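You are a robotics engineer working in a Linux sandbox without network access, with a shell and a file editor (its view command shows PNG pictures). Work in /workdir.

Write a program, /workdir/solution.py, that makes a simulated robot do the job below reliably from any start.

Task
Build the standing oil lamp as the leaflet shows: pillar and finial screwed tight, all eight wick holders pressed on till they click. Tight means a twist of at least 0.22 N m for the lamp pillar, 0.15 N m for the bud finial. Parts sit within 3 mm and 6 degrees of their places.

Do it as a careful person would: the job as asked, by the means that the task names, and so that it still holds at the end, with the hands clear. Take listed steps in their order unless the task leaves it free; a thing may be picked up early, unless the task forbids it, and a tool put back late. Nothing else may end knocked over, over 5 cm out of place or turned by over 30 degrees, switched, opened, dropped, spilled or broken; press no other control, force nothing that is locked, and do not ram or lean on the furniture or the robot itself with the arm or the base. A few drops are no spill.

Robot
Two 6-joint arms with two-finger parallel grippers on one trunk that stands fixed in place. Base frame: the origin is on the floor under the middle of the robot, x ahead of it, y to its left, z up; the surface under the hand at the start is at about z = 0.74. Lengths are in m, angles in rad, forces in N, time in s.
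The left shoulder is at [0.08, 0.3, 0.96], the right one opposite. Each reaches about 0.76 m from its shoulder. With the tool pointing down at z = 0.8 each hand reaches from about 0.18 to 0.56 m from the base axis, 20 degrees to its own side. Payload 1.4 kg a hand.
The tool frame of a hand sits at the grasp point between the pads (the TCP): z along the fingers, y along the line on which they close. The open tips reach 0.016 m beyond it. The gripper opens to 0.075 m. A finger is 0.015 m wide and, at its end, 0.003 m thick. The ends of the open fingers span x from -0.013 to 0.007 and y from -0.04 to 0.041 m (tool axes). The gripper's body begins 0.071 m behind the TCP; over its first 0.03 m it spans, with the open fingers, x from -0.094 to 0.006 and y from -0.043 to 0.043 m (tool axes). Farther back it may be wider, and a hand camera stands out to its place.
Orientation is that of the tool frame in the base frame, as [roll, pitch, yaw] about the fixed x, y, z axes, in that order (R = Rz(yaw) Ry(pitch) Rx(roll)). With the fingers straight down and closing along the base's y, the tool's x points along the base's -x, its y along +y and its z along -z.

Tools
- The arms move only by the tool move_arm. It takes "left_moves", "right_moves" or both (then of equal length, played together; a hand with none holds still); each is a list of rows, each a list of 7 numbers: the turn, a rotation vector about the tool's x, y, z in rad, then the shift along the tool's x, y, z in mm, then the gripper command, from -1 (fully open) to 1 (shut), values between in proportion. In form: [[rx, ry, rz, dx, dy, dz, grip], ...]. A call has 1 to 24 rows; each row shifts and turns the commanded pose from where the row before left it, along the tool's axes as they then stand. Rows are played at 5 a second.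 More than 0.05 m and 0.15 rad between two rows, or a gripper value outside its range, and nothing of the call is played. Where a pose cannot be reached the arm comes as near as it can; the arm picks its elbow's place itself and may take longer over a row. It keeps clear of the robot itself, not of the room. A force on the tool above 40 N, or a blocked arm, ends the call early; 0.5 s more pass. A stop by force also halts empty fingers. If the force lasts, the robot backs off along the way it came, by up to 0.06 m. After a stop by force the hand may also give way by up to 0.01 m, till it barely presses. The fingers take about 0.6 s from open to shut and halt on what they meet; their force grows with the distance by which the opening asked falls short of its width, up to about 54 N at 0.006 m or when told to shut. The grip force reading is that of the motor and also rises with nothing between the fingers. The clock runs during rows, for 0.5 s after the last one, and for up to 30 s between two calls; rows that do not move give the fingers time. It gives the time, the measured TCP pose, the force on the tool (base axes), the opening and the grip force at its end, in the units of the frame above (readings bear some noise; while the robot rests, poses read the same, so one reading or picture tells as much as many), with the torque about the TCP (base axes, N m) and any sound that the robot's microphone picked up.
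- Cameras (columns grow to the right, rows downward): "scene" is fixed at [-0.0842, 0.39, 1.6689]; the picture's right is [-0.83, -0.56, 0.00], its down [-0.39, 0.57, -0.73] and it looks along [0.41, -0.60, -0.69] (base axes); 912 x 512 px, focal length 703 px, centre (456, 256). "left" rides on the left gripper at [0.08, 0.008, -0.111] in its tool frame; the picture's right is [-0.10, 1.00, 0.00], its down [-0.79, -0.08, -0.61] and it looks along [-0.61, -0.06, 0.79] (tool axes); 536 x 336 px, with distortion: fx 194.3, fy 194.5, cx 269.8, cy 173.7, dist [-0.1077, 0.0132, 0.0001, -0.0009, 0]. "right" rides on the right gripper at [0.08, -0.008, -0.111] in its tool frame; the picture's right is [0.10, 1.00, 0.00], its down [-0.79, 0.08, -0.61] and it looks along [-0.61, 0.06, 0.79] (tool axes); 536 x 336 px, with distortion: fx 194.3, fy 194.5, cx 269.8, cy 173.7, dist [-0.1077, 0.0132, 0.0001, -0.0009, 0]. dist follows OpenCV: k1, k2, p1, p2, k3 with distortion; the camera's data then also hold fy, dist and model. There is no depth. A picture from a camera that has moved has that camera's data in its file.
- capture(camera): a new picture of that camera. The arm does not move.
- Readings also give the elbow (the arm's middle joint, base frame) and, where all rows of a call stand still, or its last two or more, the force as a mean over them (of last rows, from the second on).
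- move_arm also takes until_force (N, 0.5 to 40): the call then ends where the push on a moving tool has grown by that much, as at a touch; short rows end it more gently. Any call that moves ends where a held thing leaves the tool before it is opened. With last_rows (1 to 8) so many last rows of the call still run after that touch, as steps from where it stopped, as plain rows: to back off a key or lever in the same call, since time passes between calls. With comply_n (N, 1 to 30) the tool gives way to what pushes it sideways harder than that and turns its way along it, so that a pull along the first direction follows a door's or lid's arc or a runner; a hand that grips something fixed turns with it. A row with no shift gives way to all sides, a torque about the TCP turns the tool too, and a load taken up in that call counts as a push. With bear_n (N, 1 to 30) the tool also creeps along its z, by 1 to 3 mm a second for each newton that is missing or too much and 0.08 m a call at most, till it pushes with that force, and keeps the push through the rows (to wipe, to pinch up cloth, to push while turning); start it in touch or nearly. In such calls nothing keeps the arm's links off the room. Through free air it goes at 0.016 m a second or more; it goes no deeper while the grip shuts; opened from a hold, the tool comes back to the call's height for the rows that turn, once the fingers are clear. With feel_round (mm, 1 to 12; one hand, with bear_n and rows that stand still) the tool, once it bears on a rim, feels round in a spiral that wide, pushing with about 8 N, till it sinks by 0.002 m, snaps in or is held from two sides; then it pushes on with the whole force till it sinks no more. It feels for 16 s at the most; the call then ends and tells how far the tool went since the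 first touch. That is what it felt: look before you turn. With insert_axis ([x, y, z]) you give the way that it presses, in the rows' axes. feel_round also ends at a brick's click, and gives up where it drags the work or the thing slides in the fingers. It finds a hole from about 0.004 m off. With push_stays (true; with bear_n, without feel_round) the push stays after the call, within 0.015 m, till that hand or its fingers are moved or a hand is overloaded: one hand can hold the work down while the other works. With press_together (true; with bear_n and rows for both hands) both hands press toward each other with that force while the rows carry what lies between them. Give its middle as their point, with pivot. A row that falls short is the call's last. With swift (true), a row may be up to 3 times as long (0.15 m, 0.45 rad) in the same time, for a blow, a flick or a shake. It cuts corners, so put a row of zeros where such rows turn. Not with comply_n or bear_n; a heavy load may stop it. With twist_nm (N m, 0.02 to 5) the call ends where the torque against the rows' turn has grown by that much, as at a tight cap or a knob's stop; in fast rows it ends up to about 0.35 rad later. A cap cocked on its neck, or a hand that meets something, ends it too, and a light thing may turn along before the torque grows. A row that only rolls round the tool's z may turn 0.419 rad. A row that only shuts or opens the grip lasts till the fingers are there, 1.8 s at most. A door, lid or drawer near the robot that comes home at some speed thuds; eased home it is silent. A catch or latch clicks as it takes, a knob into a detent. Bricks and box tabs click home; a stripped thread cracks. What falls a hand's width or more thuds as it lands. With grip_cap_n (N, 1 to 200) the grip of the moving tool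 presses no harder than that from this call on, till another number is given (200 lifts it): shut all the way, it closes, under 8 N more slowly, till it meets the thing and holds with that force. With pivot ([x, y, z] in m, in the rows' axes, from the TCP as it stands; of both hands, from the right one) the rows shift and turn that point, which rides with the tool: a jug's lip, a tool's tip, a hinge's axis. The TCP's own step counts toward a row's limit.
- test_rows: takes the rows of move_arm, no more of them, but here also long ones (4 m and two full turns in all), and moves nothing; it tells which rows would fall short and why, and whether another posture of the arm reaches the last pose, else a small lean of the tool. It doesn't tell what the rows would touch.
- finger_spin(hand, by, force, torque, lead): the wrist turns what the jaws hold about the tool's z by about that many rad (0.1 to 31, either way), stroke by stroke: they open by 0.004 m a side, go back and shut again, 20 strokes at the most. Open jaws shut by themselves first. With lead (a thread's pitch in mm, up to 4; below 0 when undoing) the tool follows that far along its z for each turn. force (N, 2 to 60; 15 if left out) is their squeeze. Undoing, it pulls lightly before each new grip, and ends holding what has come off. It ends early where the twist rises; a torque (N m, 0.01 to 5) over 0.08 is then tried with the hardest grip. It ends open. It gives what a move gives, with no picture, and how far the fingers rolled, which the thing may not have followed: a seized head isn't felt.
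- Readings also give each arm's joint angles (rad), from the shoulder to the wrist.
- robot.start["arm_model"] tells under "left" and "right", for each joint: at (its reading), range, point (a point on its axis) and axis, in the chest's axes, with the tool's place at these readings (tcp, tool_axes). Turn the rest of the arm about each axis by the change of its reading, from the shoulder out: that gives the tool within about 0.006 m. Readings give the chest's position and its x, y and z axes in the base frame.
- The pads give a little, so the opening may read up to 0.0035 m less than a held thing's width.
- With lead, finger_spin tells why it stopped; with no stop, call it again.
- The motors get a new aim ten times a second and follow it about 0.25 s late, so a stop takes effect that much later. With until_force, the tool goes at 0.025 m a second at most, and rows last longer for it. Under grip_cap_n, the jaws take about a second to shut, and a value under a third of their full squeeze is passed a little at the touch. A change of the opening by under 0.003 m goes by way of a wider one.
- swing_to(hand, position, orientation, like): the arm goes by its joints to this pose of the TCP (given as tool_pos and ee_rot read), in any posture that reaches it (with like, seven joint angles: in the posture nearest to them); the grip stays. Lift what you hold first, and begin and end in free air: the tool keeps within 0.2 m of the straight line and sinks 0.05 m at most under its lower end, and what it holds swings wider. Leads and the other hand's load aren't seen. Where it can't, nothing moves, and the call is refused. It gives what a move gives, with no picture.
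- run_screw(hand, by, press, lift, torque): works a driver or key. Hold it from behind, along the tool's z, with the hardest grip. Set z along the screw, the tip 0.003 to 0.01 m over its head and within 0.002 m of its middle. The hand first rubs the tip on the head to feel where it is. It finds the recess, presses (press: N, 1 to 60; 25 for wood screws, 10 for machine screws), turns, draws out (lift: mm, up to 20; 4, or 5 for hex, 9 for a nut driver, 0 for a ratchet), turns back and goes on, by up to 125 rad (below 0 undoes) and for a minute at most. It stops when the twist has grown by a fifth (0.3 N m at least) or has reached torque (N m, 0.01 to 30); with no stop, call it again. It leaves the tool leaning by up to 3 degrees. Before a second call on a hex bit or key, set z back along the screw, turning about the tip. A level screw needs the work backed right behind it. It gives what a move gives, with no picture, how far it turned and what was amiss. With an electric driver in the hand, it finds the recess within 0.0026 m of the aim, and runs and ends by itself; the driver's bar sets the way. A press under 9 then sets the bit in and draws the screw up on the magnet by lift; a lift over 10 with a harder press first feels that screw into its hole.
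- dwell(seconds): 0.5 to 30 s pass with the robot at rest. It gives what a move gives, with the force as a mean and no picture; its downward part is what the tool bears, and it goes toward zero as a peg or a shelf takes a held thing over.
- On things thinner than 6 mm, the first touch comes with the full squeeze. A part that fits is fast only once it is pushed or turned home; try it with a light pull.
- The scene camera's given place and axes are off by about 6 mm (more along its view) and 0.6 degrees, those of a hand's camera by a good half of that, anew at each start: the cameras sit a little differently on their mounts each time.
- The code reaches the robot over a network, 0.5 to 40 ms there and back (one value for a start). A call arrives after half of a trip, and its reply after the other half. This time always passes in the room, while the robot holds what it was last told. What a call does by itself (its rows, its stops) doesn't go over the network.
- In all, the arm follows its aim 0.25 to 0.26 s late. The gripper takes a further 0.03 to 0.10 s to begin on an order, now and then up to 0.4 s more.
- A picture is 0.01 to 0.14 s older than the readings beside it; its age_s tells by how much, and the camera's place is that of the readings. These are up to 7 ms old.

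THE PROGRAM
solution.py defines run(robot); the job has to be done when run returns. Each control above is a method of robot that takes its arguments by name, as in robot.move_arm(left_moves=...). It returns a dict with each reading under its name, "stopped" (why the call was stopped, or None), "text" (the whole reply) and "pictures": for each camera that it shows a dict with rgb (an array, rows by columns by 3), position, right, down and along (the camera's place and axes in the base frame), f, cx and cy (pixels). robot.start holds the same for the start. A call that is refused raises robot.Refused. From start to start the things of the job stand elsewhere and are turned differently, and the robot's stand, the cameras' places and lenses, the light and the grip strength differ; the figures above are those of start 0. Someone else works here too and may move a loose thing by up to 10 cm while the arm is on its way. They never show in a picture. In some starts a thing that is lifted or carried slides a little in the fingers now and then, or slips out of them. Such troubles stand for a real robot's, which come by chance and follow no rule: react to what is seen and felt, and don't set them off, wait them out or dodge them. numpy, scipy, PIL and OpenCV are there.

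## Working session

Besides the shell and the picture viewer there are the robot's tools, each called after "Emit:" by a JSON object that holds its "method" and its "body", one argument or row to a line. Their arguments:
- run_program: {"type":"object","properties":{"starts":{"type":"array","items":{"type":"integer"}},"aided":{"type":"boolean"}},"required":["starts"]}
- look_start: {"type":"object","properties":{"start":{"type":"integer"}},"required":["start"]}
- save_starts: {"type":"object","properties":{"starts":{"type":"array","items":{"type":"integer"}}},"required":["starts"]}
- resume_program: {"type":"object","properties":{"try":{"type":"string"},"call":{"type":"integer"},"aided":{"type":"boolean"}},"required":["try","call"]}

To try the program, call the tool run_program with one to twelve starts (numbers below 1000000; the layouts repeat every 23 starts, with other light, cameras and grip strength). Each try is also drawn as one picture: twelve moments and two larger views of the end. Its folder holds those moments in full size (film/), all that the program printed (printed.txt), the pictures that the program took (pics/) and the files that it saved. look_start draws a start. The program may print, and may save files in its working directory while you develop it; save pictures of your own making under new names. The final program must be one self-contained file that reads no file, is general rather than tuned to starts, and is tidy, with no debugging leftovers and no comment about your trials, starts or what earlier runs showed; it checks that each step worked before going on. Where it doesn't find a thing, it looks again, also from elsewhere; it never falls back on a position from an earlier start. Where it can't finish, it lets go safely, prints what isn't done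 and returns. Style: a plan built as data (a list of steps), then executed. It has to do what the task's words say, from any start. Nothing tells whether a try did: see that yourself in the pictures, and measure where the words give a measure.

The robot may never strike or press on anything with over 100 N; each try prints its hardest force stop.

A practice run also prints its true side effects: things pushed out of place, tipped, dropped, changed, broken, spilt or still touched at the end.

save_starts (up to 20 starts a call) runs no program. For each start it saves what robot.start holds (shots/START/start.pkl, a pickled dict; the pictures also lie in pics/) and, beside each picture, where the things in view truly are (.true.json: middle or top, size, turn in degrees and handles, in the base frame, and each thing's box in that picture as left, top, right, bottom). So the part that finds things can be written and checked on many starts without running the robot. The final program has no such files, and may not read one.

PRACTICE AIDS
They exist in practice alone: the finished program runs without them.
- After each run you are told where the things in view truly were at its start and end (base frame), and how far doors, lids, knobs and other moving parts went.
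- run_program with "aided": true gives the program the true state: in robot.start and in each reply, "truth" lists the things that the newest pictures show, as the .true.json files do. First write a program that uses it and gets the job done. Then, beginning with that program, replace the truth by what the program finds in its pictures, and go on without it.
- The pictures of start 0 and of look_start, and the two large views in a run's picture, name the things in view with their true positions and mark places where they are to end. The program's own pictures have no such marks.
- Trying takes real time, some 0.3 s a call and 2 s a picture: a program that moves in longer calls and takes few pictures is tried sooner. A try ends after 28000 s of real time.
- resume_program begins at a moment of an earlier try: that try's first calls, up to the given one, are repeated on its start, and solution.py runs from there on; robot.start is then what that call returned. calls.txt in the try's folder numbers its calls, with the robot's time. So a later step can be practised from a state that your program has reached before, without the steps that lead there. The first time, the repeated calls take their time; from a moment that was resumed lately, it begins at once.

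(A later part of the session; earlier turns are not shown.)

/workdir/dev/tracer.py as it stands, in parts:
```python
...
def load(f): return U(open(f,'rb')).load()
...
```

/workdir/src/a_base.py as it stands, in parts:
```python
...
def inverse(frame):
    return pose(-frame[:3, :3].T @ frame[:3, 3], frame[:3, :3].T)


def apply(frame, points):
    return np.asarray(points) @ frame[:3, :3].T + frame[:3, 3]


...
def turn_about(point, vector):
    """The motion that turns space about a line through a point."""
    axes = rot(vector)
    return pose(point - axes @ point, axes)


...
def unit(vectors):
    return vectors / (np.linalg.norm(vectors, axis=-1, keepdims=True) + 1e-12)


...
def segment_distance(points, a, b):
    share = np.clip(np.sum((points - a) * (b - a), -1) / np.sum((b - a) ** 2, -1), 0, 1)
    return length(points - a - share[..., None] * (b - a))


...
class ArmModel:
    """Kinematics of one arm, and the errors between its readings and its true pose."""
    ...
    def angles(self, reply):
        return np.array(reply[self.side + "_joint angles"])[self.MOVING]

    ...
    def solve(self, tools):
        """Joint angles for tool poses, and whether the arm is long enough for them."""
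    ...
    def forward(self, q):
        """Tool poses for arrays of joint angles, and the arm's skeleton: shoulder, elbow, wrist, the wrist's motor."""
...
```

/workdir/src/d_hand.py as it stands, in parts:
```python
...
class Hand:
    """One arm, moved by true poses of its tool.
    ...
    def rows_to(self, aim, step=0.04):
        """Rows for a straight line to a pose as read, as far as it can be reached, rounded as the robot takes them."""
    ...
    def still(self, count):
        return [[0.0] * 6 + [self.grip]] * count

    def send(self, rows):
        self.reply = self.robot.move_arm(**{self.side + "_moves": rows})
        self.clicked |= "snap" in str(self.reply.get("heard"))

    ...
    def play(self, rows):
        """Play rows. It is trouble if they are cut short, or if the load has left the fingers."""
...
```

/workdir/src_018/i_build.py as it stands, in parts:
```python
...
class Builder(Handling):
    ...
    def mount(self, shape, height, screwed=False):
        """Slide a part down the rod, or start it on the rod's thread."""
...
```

```bash
cd /workdir && cat src/c_room.py; cat dev/tracer.py; cat dev/wrapper.py
```

```text
from b_shapes import *


# ---------------------------------------------------------------- the room that an arm takes up

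class Solid:
    """Convex blocks, given by their corners in mm, with a table of distances to them."""

    def __init__(self, blocks, cell):
        blocks = [np.array(block, float) * MM for block in blocks]
        self.blocks, self.corners, self.cell = blocks, np.vstack(blocks), cell
        self.low = self.corners.min(0) - 0.045
        self.last = np.int32((self.corners.max(0) + 0.045 - self.low) / cell)
        filled = np.zeros(self.last + 1, bool)
        for block in blocks:
            first, last = (np.int32((end - self.low) / cell) for end in (block.min(0), block.max(0) + 2 * cell))
            window = tuple(slice(a, b) for a, b in zip(first, last))
            points, planes = np.moveaxis(np.mgrid[window], 0, -1) * cell + self.low, ConvexHull(block).equations
            filled[window] |= np.all([points @ plane[:3] + plane[3] < cell / 3 for plane in planes], 0)
        inner, outer = (np.float32(ndimage.distance_transform_edt(mask)) for mask in (filled, ~filled))
        self.table = (outer - inner) * cell

    def distance(self, points):
        cells = np.clip(np.int32((points - self.low) / self.cell + 0.5), 0, self.last)
        return self.table[cells[..., 0], cells[..., 1], cells[..., 2]]


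def slabs(*levels):
    """Corners of a block from its sections (z, x from, x to, y from, y to)."""
    return [(x, y, z) for z, *sides in levels for x in sides[:2] for y in sides[2:]]


FINGER = Solid([slabs((16, -8, 6.5, 0, 3), (0, -20, 6.5, 0, 5), (-20, -35, 6.5, 0, 10)),
                slabs((-20, -35, 6.5, 0, 10), (-38, -55, 6.5, 0, 17)),
                slabs((-38, -55, 6.5, 0, 17), (-52, -94, 6.5, 0, 23), (-64, -94, 6.5, 0, 15))], MM)
PALM = Solid([slabs((-64, -94, 6.5, -43, 43), (-101, -94, 6.5, -43, 43)),
              [(-44 + 31 * np.cos(a), 31 * np.sin(a), z) for a in np.arange(8) * np.pi / 4 for z in (-95, -200)],
              slabs((-100, -96, -60, -18, 18), (-136, -96, -60, -18, 18)),
              slabs((-125, -44, 90, -16, 16), (-139, -44, 90, -16, 16)),
              [(x, y, z) for x, z in ((93, -113), (105, -128), (93, -149), (76, -129)) for y in (-22, 22)]], 2 * MM)


def hand_corners(gap):
    finger = FINGER.corners + (0, gap / 2, 0)
    return np.vstack([finger, finger * (1, -1, 1), PALM.corners])


def hand_distance(local, gap):
    """Distance from points in the tool frame to the hand."""
    beside = np.stack([local[..., 0], abs(local[..., 1]) - gap / 2, local[..., 2]], -1)
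    return np.minimum(FINGER.distance(beside), PALM.distance(local))


TRUNK_MIDDLE, TRUNK_SIZE = np.array([0.0, 0.0, 0.83]), np.array([0.33, 0.9, 0.1])
TRUNK_EDGES = np.vstack([np.linspace(a, b, 113 if a[1] != b[1] else 14) for side in (-0.45, 0.45) for a, b in (
    ((0.165, -0.45, 0.83 + side / 9), (0.165, 0.45, 0.83 + side / 9)), ((0.165, side, 0.78), (0.165, side, 0.88)),
    ((0.06, side, 0.78), (0.165, side, 0.78)), ((0.06, side, 0.88), (0.165, side, 0.88)))])


def trunk_distance(corners):
    return (abs(corners - TRUNK_MIDDLE) - TRUNK_SIZE / 2).max(-1).min(-1)


def behind_trunk(eyes, points):
    return trunk_distance(np.linspace(eyes, points, 24, axis=-2)) < 0.003


def own_clearance(model, q, gap):
    """For arrays of joint angles, how far the hand keeps from the table, the trunk and its own arm.

    The further a place is from the fingertips, the less exactly it is known, and the more room it is given.
    The robot itself keeps off the trunk by its readings, so the poses as read must be clear of it too.
    """
    (tools, skeletons), own = model.tools(q), hand_corners(gap)
    corners, read = apply_each(tools, own), model.forward(q)[0]
    trunk = trunk_distance(apply_each(read, own))
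    near = np.float32(read[trunk < 0.04])
    edges = hand_distance((np.float32(TRUNK_EDGES) - near[:, None, :3, 3]) @ near[:, :3, :3], gap).min(-1)
    trunk[trunk < 0.04] = np.minimum(trunk[trunk < 0.04], edges + 0.002)
    forearm = np.linspace(skeletons[:, 1], skeletons[:, 2], 8, axis=1)
    return np.min([(corners[..., 2] - TABLE_Z - 0.018 * length(own)).min(-1) + 0.002,
                   trunk, trunk_distance(corners) + 0.015, trunk_distance(forearm) - 0.04,
                   segment_distance(corners, skeletons[:, :1], skeletons[:, 1:2]).min(-1) - 0.055,
                   segment_distance(corners, model.base, model.base - 0.1 * UP).min(-1) - 0.075], 0)


def clearance(model, q, gap, points, load=None):
    """For arrays of joint angles, how far the arm, its hand and its load keep from points."""
    tools, skeletons = model.tools(q)
    corners, room = apply_each(tools, hand_corners(gap)), np.full(len(q), 0.04)
    tall = thin(points[points[:, 2] > TABLE_Z + 0.09], 0.012)
    for part in np.array_split(np.arange(len(q)), len(q) // 30 + 1) if len(q) else ():
        def near(cloud, places, reach):
            low, high = places.min((0, 1)) - reach, places.max((0, 1)) + reach
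            return np.float32(cloud[np.all((cloud > low) & (cloud < high), 1)])

        frames = np.float32(tools[part])
        local = (near(points, corners[part], 0.12 if load else 0.04) - frames[:, None, :3, 3]) @ frames[:, :3, :3]
        found = [hand_distance(local, gap) - 0.02 * np.minimum(length(local), 0.2)]
        beside = near(tall, skeletons[part], 0.1)
        for link, radius in enumerate((0.055, 0.06, 0.045, 0.042)):
            first, last = skeletons[part, link, None], skeletons[part, link + 1, None]
            found.append(segment_distance(beside, first, last) - radius)
        if load:
            found.append(load.shape.distance(apply(inverse(load.in_hand), local)))
            found.append(apply_each(tools[part] @ load.in_hand, load.shape.hull)[..., 2] - TABLE_Z)
        room[part] = np.concatenate(found, 1).min(1, initial=0.04)
    return room
"""Development wrapper: logs, checkpoints, overlays."""
import sys,pickle,time,os,io,traceback,functools
sys.path.insert(0,'/workdir/src')
import i_build as B
from i_build import *
import f_find,h_scene,d_hand
np.set_printoptions(precision=1,suppress=True,linewidth=200)
LOG=None; R=None; DEPTH=[0]; T0=time.time()
def log(*a):
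    if LOG: print('%4d %4.0f'%(R.n,time.time()-T0),' '*DEPTH[0]+' '.join(str(x) for x in a),file=LOG,flush=True)
def fmt(x):
    if isinstance(x,Thing): return '%s@%s/%.0f'%(x.shape.name[:6],np.round(x.position*1e3,1),x.yaw/DEG)
    if isinstance(x,Shape): return x.name[:6]
    if isinstance(x,Hand): return x.side[0].upper()
    if isinstance(x,Move): return 'Move(%s %s %s c%.1f tilt%.0f)'%('final' if x.final else 'brush' if x.end is None else 'relay',fmt(x.hand),fmt(x.thing),x.cost,np.arccos(-x.grasp[2,2])/DEG)
    if isinstance(x,np.ndarray) and x.shape==(4,4): return 'T%s/t%.0f'%(np.round(x[:3,3]*1e3,1),np.arccos(min(1,abs(x[2,2])))/DEG)
    if isinstance(x,(float,np.floating)): return '%.4g'%x
    if isinstance(x,View): return 'v%s'%getattr(x,'n','?')
    if isinstance(x,(list,tuple)): return '['+' '.join(fmt(y) for y in x[:4])+(' ..' if len(x)>4 else '')+']'
    if isinstance(x,np.ndarray): return str(np.round(x,3)) if x.size<5 else 'arr'
    if isinstance(x,(bool,int,str,type(None))): return str(x)
    return '.'
def wrap_(cls,name,before=True,extra=None):
    f=getattr(cls,name)
    @functools.wraps(f)
    def g(self,*a,**k):
        head='%s(%s)'%(name,' '.join(map(fmt,a)))
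        if before: log(head)
        DEPTH[0]+=1
        try: r=f(self,*a,**k)
        finally: DEPTH[0]-=1
        if extra or not before: log(head if not before else '/'+name,'->',fmt(r),extra(self,r,*a) if extra else '')
        return r
    setattr(cls,name,g)
class Robot:
    def __init__(s,r,n=0): s.r,s.start,s.n,s.truth,s.Refused=r,r.start,n,r.start.get('truth'),r.Refused; s.M=open('moves.txt','w')
    def __getattr__(s,k):
        f=getattr(s.r,k)
        def g(**a):
            s.n+=1; r=f(**a); s.truth=r.get('truth',s.truth)
            if k=='move_arm':
                side=next(iter(a))[:-6]
                print(s.n,side[0],len(a[side+'_moves']),np.array(r[side+'_tool_pos'])*1e3,'F',r[side+'_wrist_force'],'T',r[side+'_wrist_torque'],'g%.1f'%(1e3*r[side+'_finger_gap']),r['stopped'] or '',r.get('heard',''),file=s.M,flush=True)
                if r['stopped'] or r.get('heard'): log('!!',r['stopped'],r.get('heard'))
            return r
        return g
def overlay(view,things,name):
    im=cv2.resize(np.uint8(view.rgb[...,::-1]),None,fx=2,fy=2,interpolation=cv2.INTER_CUBIC)
    for t in things:
        if not view.inside(view.project(t.points)).any(): continue
        p=view.project(apply(t.frame,t.shape.outline(view,t.frame)[0]))
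        for u,v in np.int32(p*2+1): im[min(v,671),min(u,1071)]=(255,0,255) if t.in_hand is None else (0,0,255)
    cv2.imwrite(name,im,[cv2.IMWRITE_JPEG_QUALITY,88])
class P(pickle.Pickler):
    def persistent_id(s,o): return o.name if isinstance(o,Shape) else 'robot' if isinstance(o,Robot) else None
class U(pickle.Unpickler):
    def persistent_load(s,i): return R if i=='robot' else next(x for x in SHAPES if x.name==i)
def save(o,f):
    with open(f,'wb') as h: P(h).dump(o)
def load(f): return U(open(f,'rb')).load()
def small(v):
    w=View.__new__(View); w.__dict__={k:x for k,x in v.__dict__.items() if k not in('edges','hand')}; w.rgb=np.uint8(v.rgb); return w
def instrument():
    for n in 'survey inspect pick put_down fetch turn_dish let_go release start_thread follow_lamp'.split(): wrap_(Builder,n)
    for n in 'next_move stroke'.split(): wrap_(Builder,n,False)
    wrap_(Builder,'beak_offset',False,lambda s,r:'%.1f deg; truth %s'%(r/DEG,[(x['name'][:5],x['yaw']) for x in R.truth or [] if 'beaked' in x['name']]))
    wrap_(Builder,'check_seat'); wrap_(Builder,'approach')
    wrap_(Hand,'travel',False,lambda s,r,sp,t:'miss %s'%(s.miss(t)/np.repeat((DEG,MM),3)))
    wrap_(Hand,'settle',False,lambda s,r,t,*a:'miss %s'%(s.miss(t)/np.repeat((DEG,MM),3)))
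    wrap_(Hand,'lower',False,lambda s,r,t,*a:'miss %s F%s %s'%(s.miss(t)/np.repeat((DEG,MM),3),s.reply[s.side+'_wrist_force'],'CLICK' if s.clicked else ''))
    wrap_(Hand,'press',False,lambda s,r,*f:'%s F%s'%(np.array(s.reply[s.side+'_tool_pos'])*1e3,s.reply[s.side+'_wrist_force']))
    play=Hand.play; J=open('joints.txt','w')
    def play_(s,rows):
        try: play(s,rows)
        finally: print(R.n,len(rows),*np.round(np.r_[s.model.solve(s.aim)[0],s.drag,s.model.solve(s.command)[0]-s.q]/DEG,3),*np.round(s.lead[3:]*1e3,1),file=J,flush=True)
    Hand.play=play_
    wrap_(Hand,'shut',False,lambda s,r,w:'gap %.1f'%(s.gap*1e3))
    pic=Hand.picture
    def picture(s):
        v=pic(s); v.n=R.n; return v
    Hand.picture=picture
    wrap_(Builder,'look',False,lambda s,v,h:'slack%s'%(v.slack/DEG*10))
    F=f_find.fit
    def fit_(things,views,*a,**k):
        old=things[0].frame; m=things[0].middle; r=F(things,views,*a,**k)
        if len(things)==1 or things[0].shape.beaks or a[0][0]==0: log('fit',fmt(things[0]),len(things),fmt(views),'share %.2f'%r,'d',(things[0].middle-m)*1e3,'r',rotvec(things[0].frame@inverse(old))/DEG); return r
    h_scene.fit=B.fit=fit_
    def shot(name):
        f=getattr(Builder,name)
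        def g(s,*a,**k):
            pre=[(t.shape,t.frame,t.in_hand) for t in s.others()+[h.load for h in s.hands if h.load]]
            r=f(s,*a,**k); views=[x for x in a if isinstance(x,(View,list))][0]; views=views if isinstance(views,list) else [views]
            things=s.others()+[h.load for h in s.hands if h.load]
            for v in views:
                overlay(v,things,'ov/%d.jpg'%v.n); save((small(v),pre,[(t.shape,t.frame,t.in_hand) for t in things],R.truth),'ov/%d.pkl'%v.n)
            return r
        setattr(Builder,name,g)
    for n in('fit_loose','fit_held','fit_lamp'): shot(n)
    wrap_(Builder,'look_at_lamp',False,lambda s,v,h:'off %s'%((apply(v.offset,s.lamp[-1].middle)-s.lamp[-1].middle)*1e3))
def run(robot,resume=None,last=99,attempts=1):
    global LOG,R
    LOG=open('log.txt','w'); R=Robot(robot); os.makedirs('ov',exist_ok=True); instrument(); first=0
    if resume:
        first,R.n,b=load(resume)
        for h in b.hands: h.__dict__.setdefault('failures',[]); h.__dict__.setdefault('checks',0)
        b.__dict__.setdefault('surveyed',False)
    else: b=Builder(R)
    for k,(name,action,*args) in enumerate(PLAN[:last]):
        if k<first: continue
        if k: save((k,R.n,b),'ck%d.pkl'%k)
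        log('=====',k,name); save(R.truth,'truth%d.pkl'%k)
        for attempt in range(attempts):
            try:
                if attempt: b.let_go(); b.survey()
                getattr(b,action.__name__)(*args); break
            except Trouble as e:
                log('TROUBLE',e); print(k,name,'TROUBLE',e,'call',R.n); save((k,R.n,b),'fail.pkl')
            except Exception:
                log(traceback.format_exc()); print(traceback.format_exc()[-900:]); return
        else: return
    save((last,R.n,b),'ck%d.pkl'%min(last,len(PLAN))); save(R.truth,'truth_end.pkl'); print('done',R.n,'calls %.0f s, cpu %.0f'%(time.time()-T0,time.process_time()))
import sys
sys.path.insert(0,'/workdir/dev')
import tracer
def run(robot):
    tracer.run(robot,attempts=3)
```

```bash
cd /workdir && grep -n "start_thread\|!!\|TROUBLE" runs/044_start241/log.txt | head -20; n=$(grep -m1 '!!' runs/044_start241/log.txt | awk '{print $1}'); grep -n "" runs/044_start241/log.txt | sed -n '/start_thread/,/TROUBLE/p' | tail -25; sed -n '/stopped\|force/p' runs/044_start241/moves.txt | head
```

```text
65:  87  188 TROUBLE the drip plate is not where it was
270: 396  480 start_thread(pillar 0.109)
319: 466  557  !! stopped in row 24 (right hand): the force on the tool passed its limit at 40 N (the readings are from after the stop); the commanded pose is now the measured one None
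320: 468  558 TROUBLE stopped in row 24 (right hand): the force on the tool passed its limit at 40 N (the readings are from after the stop); the commanded pose is now the measured one
324: 470  587     !! stopped in row 23 (right hand): the held thing left the tool; the commanded pose is now the measured one None
325: 473  588 TROUBLE the pillar slipped out of the fingers
419: 617  746   !! stopped in row 7 (right hand): the force on the tool passed its limit at 40 N (the readings are from after the stop); the commanded pose is now the measured one None
420: 618  747   !! None thud, thud, thud
421: 620  749 TROUBLE stopped in row 7 (right hand): the force on the tool passed its limit at 40 N (the readings are from after the stop); the commanded pose is now the measured one
296: 426  508   fit foot@[ 513.4 -176.8  740. ]/-0 4 [v426] share 0.66 d [-0.3  0.3  0. ] r [-0.  0. -0.]
297: 426  508  look_at_lamp(R) -> v426 off [-0.  -0.1 -0.1]
298: 430  512   settle(T[ 509.4 -179.3  952.2]/t25 0.002) -> None miss [ 0.2 -0.5  0.   1.6  0.7  1.5]
299: 431  512  travel(. T[ 509.4 -179.3  944.2]/t25) -> None miss [ 0.2 -0.5  0.   1.7  0.8  2.4]
300: 433  514   look(R) -> v433 slack[ 0.8  1.   0.5 -1.4 -0.3 -1.9]
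301: 433  514   fit pillar@[ 511.6 -177.   864.8]/48 1 [v433] share 0.72 d [-0.1  0.1 -0. ] r [-0.  -0.1  0. ]
302: 433  514   fit pillar@[ 511.8 -176.9  864.7]/48 1 [v433] share 0.73 d [-0.1  0.1 -0.1] r [ 0.  -0.2  0. ]
303: 433  514   fit foot@[ 513.2 -176.6  740. ]/-0 4 [v433] share 0.61 d [-0.2  0.2  0. ] r [-0. -0. -0.]
304: 433  514  look_at_lamp(R) -> v433 off [ 0.  -0.1 -0. ]
305: 435  516  settle(T[ 507.8 -172.3  940.2]/t25) -> None miss [ 0.1 -0.3  0.1  0.5  0.2  0.2]
306: 443  523   press(3) -> None [ 525.7 -150.   944.8] F[2.8, 1.5, 5.7]
307: 443  523  lower(T[ 507.8 -172.3  925.2]/t25 0.008) -> 0.001904 miss [ 0.2 -0.7  0.3  0.8  0.2 -1.9] F[2.8, 1.5, 5.7] 
308: 446  526   look(R) -> v446 slack[ 0.1  1.   0.5 -1.7  0.3 -1.7]
309: 446  526   fit pillar@[ 510.7 -170.8  866.9]/48 1 [v446] share 0.78 d [0.  0.1 0.1] r [-0.  -0.1  0. ]
310: 446  526   fit pillar@[ 510.7 -170.8  866.9]/48 1 [v446] share 0.78 d [-0.  0.  0.] r [-0. -0.  0.]
311: 446  526   fit foot@[ 513.3 -176.6  740. ]/-0 4 [v446] share 0.60 d [ 0.1 -0.   0. ] r [-0.  0.  0.]
312: 446  526  look_at_lamp(R) -> v446 off [ 0.  -0.1 -0.1]
313: 447  528  settle(T[ 509.4 -179.3  940.2]/t25) -> None miss [ 0.5 -0.3  0.1  0.1 -0.1  1. ]
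314: 457  536   press(3.7) -> None [ 526.5 -155.3  939.1] F[-2.9, -0.7, 0.5]
315: 460  540   press(3.7) -> None [ 527.  -156.3  939.7] F[-1.6, 0.1, 0.4]
316: 462  543   press(3.7) -> None [ 527.3 -157.   940. ] F[-3.0, -2.2, -2.9]
317: 465  547   press(3.7) -> None [ 526.4 -155.7  939.7] F[-1.6, -1.2, 1.5]
318: 465  547  lower(T[ 509.4 -179.3  925.2]/t25 0.008) -> -0.003335 miss [ 0.1 -0.1 -0.   1.7 -0.8  3.3] F[-1.6, -1.2, 1.5] 
319: 466  557  !! stopped in row 24 (right hand): the force on the tool passed its limit at 40 N (the readings are from after the stop); the commanded pose is now the measured one None
320: 468  558 TROUBLE stopped in row 24 (right hand): the force on the tool passed its limit at 40 N (the readings are from after the stop); the commanded pose is now the measured one
466 r 24 [ 555.  -149.8  938.5] F [-0.5, -1.6, -4.7] T [-0.47, 0.46, -0.01] g5.1 stopped in row 24 (right hand): the force on the tool passed its limit at 40 N (the readings are from after the stop); the commanded pose is now the measured one 
470 r 24 [ 361.  -453.9  855. ] F [-2.1, 0.7, 0.3] T [-0.03, -0.06, 0.0] g0.0 stopped in row 23 (right hand): the held thing left the tool; the commanded pose is now the measured one 
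617 r 7 [ 308.3 -227.3  834.5] F [0.5, 0.2, 1.2] T [0.05, -0.11, 0.03] g74.6 stopped in row 7 (right hand): the force on the tool passed its limit at 40 N (the readings are from after the stop); the commanded pose is now the measured one 
```

```bash
cd /workdir && cp solution.py dev/exp044.py && cat > solution.py <<'EOF'
import sys
sys.path.insert(0,'/workdir/src')
from i_build import *
np.set_printoptions(precision=1,suppress=True,linewidth=200)
def run(robot):
    h=Hand(robot,'right'); m=h.model
    def goq(q):
        rows=[]
        for k in np.linspace(h.q,q,12)[1:]: rows+=h.rows_to(m.forward(k)[0])
        h.play(rows+h.still(3))
    q0=np.array([-15,30,78,41,91,6])*DEG
    goq(q0)
    t0=m.forward(q0)[0]
    axis=apply(t0,(0,0,0.009))
    arc=[turn_about(axis,-UP*a)@t0 for a in np.arange(1,13)*7.5*DEG]
    print('step by step')
    for t in arc:
        h.send(h.rows_to(t,0.012)+h.still(1))
        print(m.solve(t)[0]/DEG,(m.angles(h.reply)-m.solve(t)[0])/DEG,(h.read-t)[:3,3]*1e3,h.reply['right_wrist_force'],h.reply['stopped'],[k for k in h.reply if 'reach' in k],h.reply['time_s'])
    h.play(sum([h.rows_to(t,0.012) for t in arc[::-1][1:]+[t0]],[])+h.still(3))
    for n in (6,8,10,11,12):
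        t1=h.reply['time_s']
        h.send(sum([h.rows_to(t,0.012) for t in arc[:n]],[]))
        t=arc[n-1]
        print(n,m.solve(t)[0]/DEG,(m.angles(h.reply)-m.solve(t)[0])/DEG,(h.read-t)[:3,3]*1e3,h.reply['right_wrist_force'],h.reply['stopped'],[k for k in h.reply if 'reach' in k],h.reply['time_s']-t1)
        if n==12: print(h.reply['text'])
        h.play(sum([h.rows_to(t,0.012) for t in arc[:n][::-1][1:]+[t0]],[])+h.still(3))
EOF
grep -n "^46[3-8] " runs/044_start241/joints.txt
```

```text
347:463 2 16.941 30.393 77.775 40.449 91.275 6.177 0.05 -0.176 -0.06 -0.478 0.3 -0.199 0.003 -0.02 0.036 -1.515 0.252 -0.278 2.7 1.2 1.5
348:464 2 16.941 30.428 78.063 40.125 91.275 6.177 0.047 0.176 0.06 -0.478 0.299 -0.202 -0.049 0.43 0.105 -1.503 0.249 -0.277 2.7 1.2 1.5
349:465 3 17.037 30.394 78.208 41.471 91.324 6.242 0.05 -0.172 0.06 0.458 0.3 0.36 0.053 0.337 -0.2 1.066 0.381 0.316 2.7 1.2 1.5
350:468 29 20.774 50.521 42.213 75.808 116.647 87.585 0.0 0.0 0.0 0.0 0.0 0.0 0.0 0.0 0.0 0.0 0.0 0.0 0.0 0.0 0.0
```

Emit:
{"method": "run_program", "body": {
  "starts": [241]
}}

```text
start 241: the program ran to its end; ended at 71 s after 27 calls; force stops 2, the hardest at 40 N; side effects: none; picture: runs/045_start241/film.png
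truly, at the start (base frame, m): oil lamp foot middle [0.531, -0.164, 0.797], turned -89.0 degrees; drip plate middle [0.572, -0.32, 0.752], turned -89.0 degrees; pot-shaped knop middle [0.386, 0.013, 0.755], turned -99.0 degrees; ribbed ring middle [0.322, 0.018, 0.749], turned -133.0 degrees; five-beaked oil dish middle [0.515, 0.041, 0.752], turned -82.0 degrees; lamp baluster middle [0.363, 0.104, 0.756], turned -92.0 degrees; three-beaked oil dish middle [0.472, -0.46, 0.751], turned -61.0 degrees; lamp pillar middle [0.364, -0.468, 0.804], turned 120.0 degrees; bud finial middle [0.388, -0.326, 0.764], turned 142.0 degrees; wick holder middle [0.444, 0.167, 0.755], turned -61.0 degrees; wick holder middle [0.388, -0.254, 0.755], turned 4.0 degrees; wick holder middle [0.342, -0.181, 0.767], turned 88.0 degrees; wick holder middle [0.306, -0.37, 0.755], turned 105.0 degrees; wick holder middle [0.335, -0.118, 0.767], turned -172.0 degrees; wick holder middle [0.513, -0.066, 0.755], turned 178.0 degrees; wick holder middle [0.335, -0.318, 0.755], turned -149.0 degrees
truly, at the end (base frame, m): oil lamp foot middle [0.531, -0.164, 0.797], turned -89.0 degrees; drip plate middle [0.572, -0.32, 0.752], turned -89.0 degrees; pot-shaped knop middle [0.386, 0.013, 0.755], turned -99.0 degrees; ribbed ring middle [0.322, 0.018, 0.749], turned -133.0 degrees; five-beaked oil dish middle [0.515, 0.041, 0.752], turned -82.0 degrees; lamp baluster middle [0.363, 0.104, 0.756], turned -92.0 degrees; three-beaked oil dish middle [0.472, -0.46, 0.751], turned -61.0 degrees; lamp pillar middle [0.364, -0.468, 0.804], turned 120.0 degrees; bud finial middle [0.388, -0.326, 0.764], turned 142.0 degrees; wick holder middle [0.444, 0.167, 0.755], turned -61.0 degrees; wick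 holder middle [0.388, -0.254, 0.755], turned 4.0 degrees; wick holder middle [0.342, -0.181, 0.767], turned 88.0 degrees; wick holder middle [0.306, -0.37, 0.755], turned 105.0 degrees; wick holder middle [0.335, -0.118, 0.767], turned -172.0 degrees; wick holder middle [0.513, -0.066, 0.755], turned 178.0 degrees; wick holder middle [0.335, -0.318, 0.755], turned -149.0 degrees
.9, -0.2, -1.2] None [] 11.4
[ -9.3  43.5  54.   69.6 118.5  68.7] [-0.1 -0.6  1.2 -1.1 -0.4 -0.4] [ 0.8  0.6 -0.5] [1.6, -0.1, 0.9] None [] 12.6
[ -9.   47.9  46.2  77.4 119.9  77.5] [-0.  -0.7  1.3 -0.9 -0.2 -0.4] [-0.7  0.4 -0.4] [-5.5, 0.7, -2.7] None [] 13.7
[ -8.8  53.8  35.2  86.9 120.8  86.4] [ -0.1  -0.5   0.8 -12.6  -0.3  -0.2] [49.1 -7.5  9.6] [-7.0, -0.2, -4.1] None [] 15.0
[ -8.7  63.4  16.8 100.3 121.   95.2] [ -0.2  -3.4  12.5 -32.3  -0.4  -0.5] [ 95.6 -15.   -6.4] [-28.2, 2.0, -13.2] stopped in row 3 (right hand): the force on the tool passed its limit at 40 N (the readings are from after the stop); the commanded pose is now the measured one [] 16.5
[ -8.7  64.   16.8 104.2 120.7 103.9] [ -0.2  -3.1  13.7 -35.1  -0.1  -9.1] [ 87.5 -14.  -23.4] [-10.4, 0.9, -6.3] stopped in row 1 (right hand): the force on the tool passed its limit at 40 N (the readings are from after the stop); the commanded pose is now the measured one [] 17.1
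6 [-10.3  37.2  65.3  57.1 113.8  51.7] [ -0.9   2.3   2.2 -14.5  -1.9 -10.3] [ 40.3 -14.5 -14.6] [-4.0, 0.8, 0.2] None [] 2.8999999999999986
8 [ -9.3  43.5  54.   69.6 118.5  68.7] [ -0.7   0.9   4.2 -16.3  -0.7 -10.7] [ 40.5 -13.9 -15. ] [-6.0, -1.0, -1.6] None [] 3.6999999999999957
10 [ -8.8  53.8  35.2  86.9 120.8  86.4] [ -0.4  -1.7   8.7 -18.5   0.9 -11. ] [ 38.9 -13.8 -16.8] [-4.9, 0.2, -0.4] None [] 4.600000000000001
11 [ -8.7  63.4  16.8 100.3 121.   95.2] [ -0.1  -4.9  14.6 -33.8   0.3 -10. ] [ 89.4 -16.   -2.8] [0.3, 0.2, 1.1] None [] 5.100000000000001
12 [ -8.7  64.   16.8 104.2 120.7 103.9] [ -0.2  -4.7  14.1 -37.9   0.3 -10.6] [ 96.5 -17.   -5.5] [-4.6, 0.1, -0.5] None [] 5.399999999999999
time_s: 64.3
left_tool_pos: [0.3086, 0.3018, 1.0073]
left_ee_rot: [3.134, 0.005, 3.135]
left_wrist_force: [0.4, -0.7, -0.8]
left_wrist_torque: [0.0, -0.02, -0.02]
left_finger_gap: 0.0752
left_grip_force: 0.0
left_joint angles: [-0.002, 0.077, 0.0, 1.637, 1.422, 1.578, -0.009]
left_elbow: [0.0994, 0.2986, 1.2186]
right_tool_pos: [0.6356, -0.4389, 0.9358]
right_ee_rot: [2.646, 0.464, 1.122]
right_wrist_force: [-4.6, 0.1, -0.5]
right_wrist_torque: [-0.04, -0.04, 0.0]
right_finger_gap: 0.0752
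right_grip_force: 0.1
right_joint angles: [-0.155, 1.035, 0.0, 0.538, 1.157, 2.112, 1.628]
right_elbow: [0.3005, -0.3363, 1.0964]
right joints allow a turn about the tool's z of: [0.349, 0.0]
chest position: [-0.0002, 0.0001, 0.9599]
chest axes: [[1.0, 0.0, 0.0], [0.0, 1.0, 0.0], [0.0, 0.0, 1.0]]
stops so far: 2, the hardest at 40 N
```

```bash
cd /workdir && head -12 runs/045_start241/printed.txt; cat > /tmp/selfc.py <<'EOF'
import sys,pickle
sys.path.insert(0,'/workdir/src')
from i_build import *
np.set_printoptions(precision=1,suppress=True,linewidth=200)
import glob
st=pickle.load(open(sorted(glob.glob('shots/*/start.pkl'))[0],'rb'))
m=ArmModel(st,'right')
for w in [(69,118,68.3),(76.5,119.7,77.1),(74.3,120.5,86.2),(68,120.6,94.7),(69.1,120.6,94.8),(75.8,116.6,87.6),(70,90,0),(88,90,0),(88,90,90),(88,90,-90),(-88,90,0),(88,60,-90)]:
    q=np.array([0,40,60,*w])*DEG
    t,s=m.forward(q)
    fore=np.linspace(s[1],s[2],60)
    loc=apply(inverse(t),fore)
    c=apply(t,PALM.corners)
    d=segment_distance(c,s[1],s[2])
    k=d.argmin()
    along=np.dot(c[k]-s[2],unit(s[1]-s[2]))
    cam=apply(t,PALM.corners[-8:]); dc=segment_distance(cam,s[1],s[2])
    print(w,'min %.1f'%(d.min()*1e3),PALM.corners[k]*1e3,'from wrist %.0f'%(along*1e3),'cam %.1f'%(dc.min()*1e3),PALM.corners[-8:][dc.argmin()]*1e3,'%.0f'%(1e3*np.dot(cam[dc.argmin()]-s[2],unit(s[1]-s[2]))), 'camera eye %.1f'%(1e3*segment_distance(apply(t,m.mount[:3,3])[None],s[1],s[2])[0]))
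EOF
OMP_NUM_THREADS=1 timeout 100 python3 /tmp/selfc.py
```

```text
step by step
[-14.1  30.2  77.7  41.5  95.3  13.2] [-0.1 -0.3  0.5 -0.5 -0.2 -0.3] [ 0.2 -0.6  0.3] [-0.1, -0.2, 0.8] None [] 4.5
[-13.2  30.7  76.7  42.9  99.5  20.5] [ 0.  -0.3  0.5 -0.3 -0.1 -0.2] [-0.2  0.5  0.1] [-4.5, 1.0, -1.8] None [] 5.6
[-12.4  31.7  75.   45.2 103.6  28. ] [-0.1 -0.1  0.  -0.1 -0.3 -0.2] [ 0.4 -0.1  1.1] [-2.0, -0.2, 0.3] None [] 6.7
[-11.6  33.1  72.6  48.2 107.3  35.6] [-0.1 -0.2  0.2 -0.1 -0.5 -0.2] [0.1 0.3 0.3] [-0.2, -0.2, 0.3] None [] 8.1
[-10.9  34.9  69.4  52.2 110.8  43.5] [-0.1 -0.3  0.5 -0.6 -0.5 -0.4] [ 0.4  0.5 -0. ] [-4.5, 0.0, -0.9] None [] 9.2
[-10.3  37.2  65.3  57.1 113.8  51.7] [ 0.1 -0.1  0.2 -0.2 -0.2 -0.3] [0.3 0.7 0.1] [-5.4, 0.4, -1.1] None [] 10.3
[ -9.7  40.   60.3  62.8 116.4  60.1] [-0.1 -0.3  0.5 -0.4 -0.4 -0.2] [ 0.2  0.8 -0. ] [-2.9, -0.2, -1.2] None [] 11.4
[ -9.3  43.5  54.   69.6 118.5  68.7] [-0.1 -0.6  1.2 -1.1 -0.4 -0.4] [ 0.8  0.6 -0.5] [1.6, -0.1, 0.9] None [] 12.6
[ -9.   47.9  46.2  77.4 119.9  77.5] [-0.  -0.7  1.3 -0.9 -0.2 -0.4] [-0.7  0.4 -0.4] [-5.5, 0.7, -2.7] None [] 13.7
[ -8.8  53.8  35.2  86.9 120.8  86.4] [ -0.1  -0.5   0.8 -12.6  -0.3  -0.2] [49.1 -7.5  9.6] [-7.0, -0.2, -4.1] None [] 15.0
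[ -8.7  63.4  16.8 100.3 121.   95.2] [ -0.2  -3.4  12.5 -32.3  -0.4  -0.5] [ 95.6 -15.   -6.4] [-28.2, 2.0, -13.2] stopped in row 3 (right hand): the force on the tool passed its limit at 40 N (the readings are from after the stop); the commanded pose is now the measured one [] 16.5
(69, 118, 68.3) min 33.5 [ -65.9  -21.9 -200. ] from wrist 8 cam 178.3 [  76.  -22. -129.] 45 camera eye 194.7
(76.5, 119.7, 77.1) min 32.0 [ -75.    0. -200.] from wrist -7 cam 179.9 [  76.  -22. -129.] 49 camera eye 195.8
(74.3, 120.5, 86.2) min 30.9 [ -75.    0. -200.] from wrist -3 cam 186.6 [  76.  -22. -129.] 24 camera eye 200.0
(68, 120.6, 94.7) min 30.9 [ -75.    0. -200.] from wrist -2 cam 188.1 [  76.   22. -129.] -55 camera eye 200.4
(69.1, 120.6, 94.8) min 30.9 [ -75.    0. -200.] from wrist -1 cam 188.1 [  76.   22. -129.] -52 camera eye 200.4
(75.8, 116.6, 87.6) min 32.6 [ -75.    0. -200.] from wrist -2 cam 184.1 [  76.  -22. -129.] 26 camera eye 197.9
(70, 90, 0) min 43.4 [ -13.    0. -200.] from wrist 26 cam 107.9 [  93.   22. -149.] 126 camera eye 142.6
(88, 90, 0) min 33.1 [ -13.    0. -200.] from wrist 39 cam 65.3 [  93.   22. -149.] 153 camera eye 102.3
(88, 90, 90) min 33.1 [ -44.  -31. -200.] from wrist 39 cam 159.1 [  76.  -22. -129.] 44 camera eye 175.7
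(88, 90, -90) min 33.1 [ -44.   31. -200.] from wrist 39 cam 159.1 [  76.   22. -129.] 44 camera eye 178.0
(-88, 90, 0) min 47.2 [ -75.    0. -200.] from wrist 19 cam 165.1 [  76.  -22. -129.] -146 camera eye 179.0
(88, 60, -90) min 28.8 [ -65.9   21.9 -200. ] from wrist 28 cam 179.8 [  76.   22. -129.] 55 camera eye 197.8
```

```bash
cd /workdir && cat > solution.py <<'EOF'
import sys
sys.path.insert(0,'/workdir/src')
from i_build import *
np.set_printoptions(precision=1,suppress=True,linewidth=200)
def run(robot):
    h=Hand(robot,'right'); m=h.model
    def goq(q,n=3):
        rows=[]
        for k in np.linspace(m.solve(h.aim)[0],q,n)[1:]: rows+=h.rows_to(m.forward(k)[0])
        rows+=h.still(2)
        for i in range(0,len(rows),24): h.send(rows[i:i+24])
        print(q/DEG,(m.angles(h.reply)-q)/DEG,h.reply['right_wrist_force'],h.reply['stopped'],[l for l in h.reply['text'].split('\n') if not l.startswith(('left_','right_','chest','time','right joints'))])
    goq(np.array([-15,15,75,60,90,6])*DEG,6)
    for q in [(-15,15,75,86,90,6),(-15,15,75,86,90,45),(-15,15,75,86,90,86),(-15,15,75,86,105,86),(-15,15,75,86,120,86),(-15,15,75,86,120,45),(-15,15,75,86,120,0),(-15,15,75,86,120,-45),(-15,15,75,86,120,-86),
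              (-15,15,75,86,90,-86),(-15,15,75,86,60,-86),(-15,15,75,86,60,0),(-15,15,75,86,60,86),(-15,15,75,70,90,86),(-15,15,75,70,120,86),(-15,40,60,70,120,86),(-15,48,46,77,120,86),(-15,48,46,86,120,86),(-15,54,35,86,120,86),(-15,54,35,86,90,0)]:
        goq(np.array(q)*DEG,6)
EOF
```

```text
(no output)
```

Emit:
{"method": "run_program", "body": {
  "starts": [241],
  "aided": true
}}

```text
start 241: the program ran to its end; ended at 54 s after 21 calls; force stops 0; side effects: none; picture: runs/046_start241/film.png
truly, at the start (base frame, m): oil lamp foot middle [0.531, -0.164, 0.797], turned -89.0 degrees; drip plate middle [0.572, -0.32, 0.752], turned -89.0 degrees; pot-shaped knop middle [0.386, 0.013, 0.755], turned -99.0 degrees; ribbed ring middle [0.322, 0.018, 0.749], turned -133.0 degrees; five-beaked oil dish middle [0.515, 0.041, 0.752], turned -82.0 degrees; lamp baluster middle [0.363, 0.104, 0.756], turned -92.0 degrees; three-beaked oil dish middle [0.472, -0.46, 0.751], turned -61.0 degrees; lamp pillar middle [0.364, -0.468, 0.804], turned 120.0 degrees; bud finial middle [0.388, -0.326, 0.764], turned 142.0 degrees; wick holder middle [0.444, 0.167, 0.755], turned -61.0 degrees; wick holder middle [0.388, -0.254, 0.755], turned 4.0 degrees; wick holder middle [0.342, -0.181, 0.767], turned 88.0 degrees; wick holder middle [0.306, -0.37, 0.755], turned 105.0 degrees; wick holder middle [0.335, -0.118, 0.767], turned -172.0 degrees; wick holder middle [0.513, -0.066, 0.755], turned 178.0 degrees; wick holder middle [0.335, -0.318, 0.755], turned -149.0 degrees
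truly, at the end (base frame, m): oil lamp foot middle [0.531, -0.164, 0.797], turned -89.0 degrees; drip plate middle [0.572, -0.32, 0.752], turned -89.0 degrees; pot-shaped knop middle [0.386, 0.013, 0.755], turned -99.0 degrees; ribbed ring middle [0.322, 0.018, 0.749], turned -133.0 degrees; five-beaked oil dish middle [0.515, 0.041, 0.752], turned -82.0 degrees; lamp baluster middle [0.363, 0.104, 0.756], turned -92.0 degrees; three-beaked oil dish middle [0.472, -0.46, 0.751], turned -61.0 degrees; lamp pillar middle [0.364, -0.468, 0.804], turned 120.0 degrees; bud finial middle [0.388, -0.326, 0.764], turned 142.0 degrees; wick holder middle [0.444, 0.167, 0.755], turned -61.0 degrees; wick holder middle [0.388, -0.254, 0.755], turned 4.0 degrees; wick holder middle [0.342, -0.181, 0.767], turned 88.0 degrees; wick holder middle [0.306, -0.37, 0.755], turned 105.0 degrees; wick holder middle [0.335, -0.118, 0.767], turned -172.0 degrees; wick holder middle [0.513, -0.066, 0.755], turned 178.0 degrees; wick holder middle [0.335, -0.318, 0.755], turned -149.0 degrees
[-15.  15.  75.  60.  90.   6.] [-0.2 -0.2  0.3 -0.  -0.6 -0.1] [-3.6, 0.6, -1.9] None []
[-15.  15.  75.  86.  90.   6.] [-0.   0.1  0.  -2.1  0.1  0.3] [-4.2, -0.3, -2.2] None []
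[-15.  15.  75.  86.  90.  45.] [-0.1 -0.1  0.2 -2.   0.  -0. ] [2.3, -0.9, 1.2] None []
[-15.  15.  75.  86.  90.  86.] [-0.  -0.1  0.4 -2.   0.   0. ] [-0.2, 0.3, -2.8] None []
[-15.  15.  75.  86. 105.  86.] [-0.1 -0.2  0.2 -2.6 -0.2  0.2] [-2.6, -0.3, -1.7] None []
[-15.  15.  75.  86. 120.  86.] [-0.1 -0.4  0.5 -3.1 -0.4  0.1] [0.1, -1.0, -0.8] None []
[-15.  15.  75.  86. 120.  45.] [-0.  -0.1  0.3 -3.1 -0.1  0.2] [-0.1, 0.0, -1.4] None []
[-15.  15.  75.  86. 120.   0.] [-0.1 -0.1  0.3 -3.1 -0.1  0.1] [2.2, -0.9, -0.6] None []
[-15.  15.  75.  86. 120. -45.] [-0.1 -0.1  0.3 -3.1 -0.1  0.1] [2.5, -0.1, 0.6] None []
[-15.  15.  75.  86. 120. -86.] [-0.1 -0.2  0.4 -3.1 -0.1  0.3] [-1.0, 0.2, -3.2] None []
[-15.  15.  75.  86.  90. -86.] [-0.  -0.1  0.1 -2.1  0.2 -0. ] [-2.3, 0.6, -2.9] None []
[-15.  15.  75.  86.  60. -86.] [-0.3 -0.1  0.1 -1.   0.1 -0.3] [1.3, 0.1, 1.0] None []
[-15.  15.  75.  86.  60.   0.] [-0.   0.   0.  -1.1 -0.   0. ] [2.4, -1.1, 1.8] None []
[-15.  15.  75.  86.  60.  86.] [-0.  -0.2  0.2 -1.1 -0.   0.1] [0.7, -0.2, 1.1] None []
[-15.  15.  75.  70.  90.  86.] [-0.  -0.4  0.2  0.3  0.   0.6] [-3.4, 0.8, -1.2] None []
[-15.  15.  75.  70. 120.  86.] [-0.  -0.3 -0.1 -0.7 -0.4  0.4] [0.5, -0.1, 1.5] None []
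[-15.  40.  60.  70. 120.  86.] [ 0.1 -0.   0.1 -0.6 -0.   0.6] [-4.5, 0.9, -1.2] None []
[-15.  48.  46.  77. 120.  86.] [ 0.1 -0.7  1.2 -0.9 -0.   0.7] [-0.7, -0.2, -0.4] None []
[-15.  48.  46.  86. 120.  86.] [-0.   0.   0.9 -8.   0.2  0.7] [-0.4, 0.1, -2.0] None []
[-15.  54.  35.  86. 120.  86.] [ -0.    0.6  -1.1 -12.2   0.1   0.7] [-6.1, 0.4, -4.2] None []
[-15.  54.  35.  86.  90.   0.] [ -0.   -0.4   0.7 -10.3   0.1   0. ] [-6.4, 2.5, -4.5] None []
```

```bash
cd /workdir && cat runs/046_start241/printed.txt | cut -c1-330
```

```text
[-15.  15.  75.  60.  90.   6.] [-0.2 -0.2  0.3 -0.  -0.6 -0.1] [-3.6, 0.6, -1.9] None []
[-15.  15.  75.  86.  90.   6.] [-0.   0.1  0.  -2.1  0.1  0.3] [-4.2, -0.3, -2.2] None []
[-15.  15.  75.  86.  90.  45.] [-0.1 -0.1  0.2 -2.   0.  -0. ] [2.3, -0.9, 1.2] None []
[-15.  15.  75.  86.  90.  86.] [-0.  -0.1  0.4 -2.   0.   0. ] [-0.2, 0.3, -2.8] None []
[-15.  15.  75.  86. 105.  86.] [-0.1 -0.2  0.2 -2.6 -0.2  0.2] [-2.6, -0.3, -1.7] None []
[-15.  15.  75.  86. 120.  86.] [-0.1 -0.4  0.5 -3.1 -0.4  0.1] [0.1, -1.0, -0.8] None []
[-15.  15.  75.  86. 120.  45.] [-0.  -0.1  0.3 -3.1 -0.1  0.2] [-0.1, 0.0, -1.4] None []
[-15.  15.  75.  86. 120.   0.] [-0.1 -0.1  0.3 -3.1 -0.1  0.1] [2.2, -0.9, -0.6] None []
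[-15.  15.  75.  86. 120. -45.] [-0.1 -0.1  0.3 -3.1 -0.1  0.1] [2.5, -0.1, 0.6] None []
[-15.  15.  75.  86. 120. -86.] [-0.1 -0.2  0.4 -3.1 -0.1  0.3] [-1.0, 0.2, -3.2] None []
[-15.  15.  75.  86.  90. -86.] [-0.  -0.1  0.1 -2.1  0.2 -0. ] [-2.3, 0.6, -2.9] None []
[-15.  15.  75.  86.  60. -86.] [-0.3 -0.1  0.1 -1.   0.1 -0.3] [1.3, 0.1, 1.0] None []
[-15.  15.  75.  86.  60.   0.] [-0.   0.   0.  -1.1 -0.   0. ] [2.4, -1.1, 1.8] None []
[-15.  15.  75.  86.  60.  86.] [-0.  -0.2  0.2 -1.1 -0.   0.1] [0.7, -0.2, 1.1] None []
[-15.  15.  75.  70.  90.  86.] [-0.  -0.4  0.2  0.3  0.   0.6] [-3.4, 0.8, -1.2] None []
[-15.  15.  75.  70. 120.  86.] [-0.  -0.3 -0.1 -0.7 -0.4  0.4] [0.5, -0.1, 1.5] None []
[-15.  40.  60.  70. 120.  86.] [ 0.1 -0.   0.1 -0.6 -0.   0.6] [-4.5, 0.9, -1.2] None []
[-15.  48.  46.  77. 120.  86.] [ 0.1 -0.7  1.2 -0.9 -0.   0.7] [-0.7, -0.2, -0.4] None []
[-15.  48.  46.  86. 120.  86.] [-0.   0.   0.9 -8.   0.2  0.7] [-0.4, 0.1, -2.0] None []
[-15.  54.  35.  86. 120.  86.] [ -0.    0.6  -1.1 -12.2   0.1   0.7] [-6.1, 0.4, -4.2] None []
[-15.  54.  35.  86.  90.   0.] [ -0.   -0.4   0.7 -10.3   0.1   0. ] [-6.4, 2.5, -4.5] None []
```

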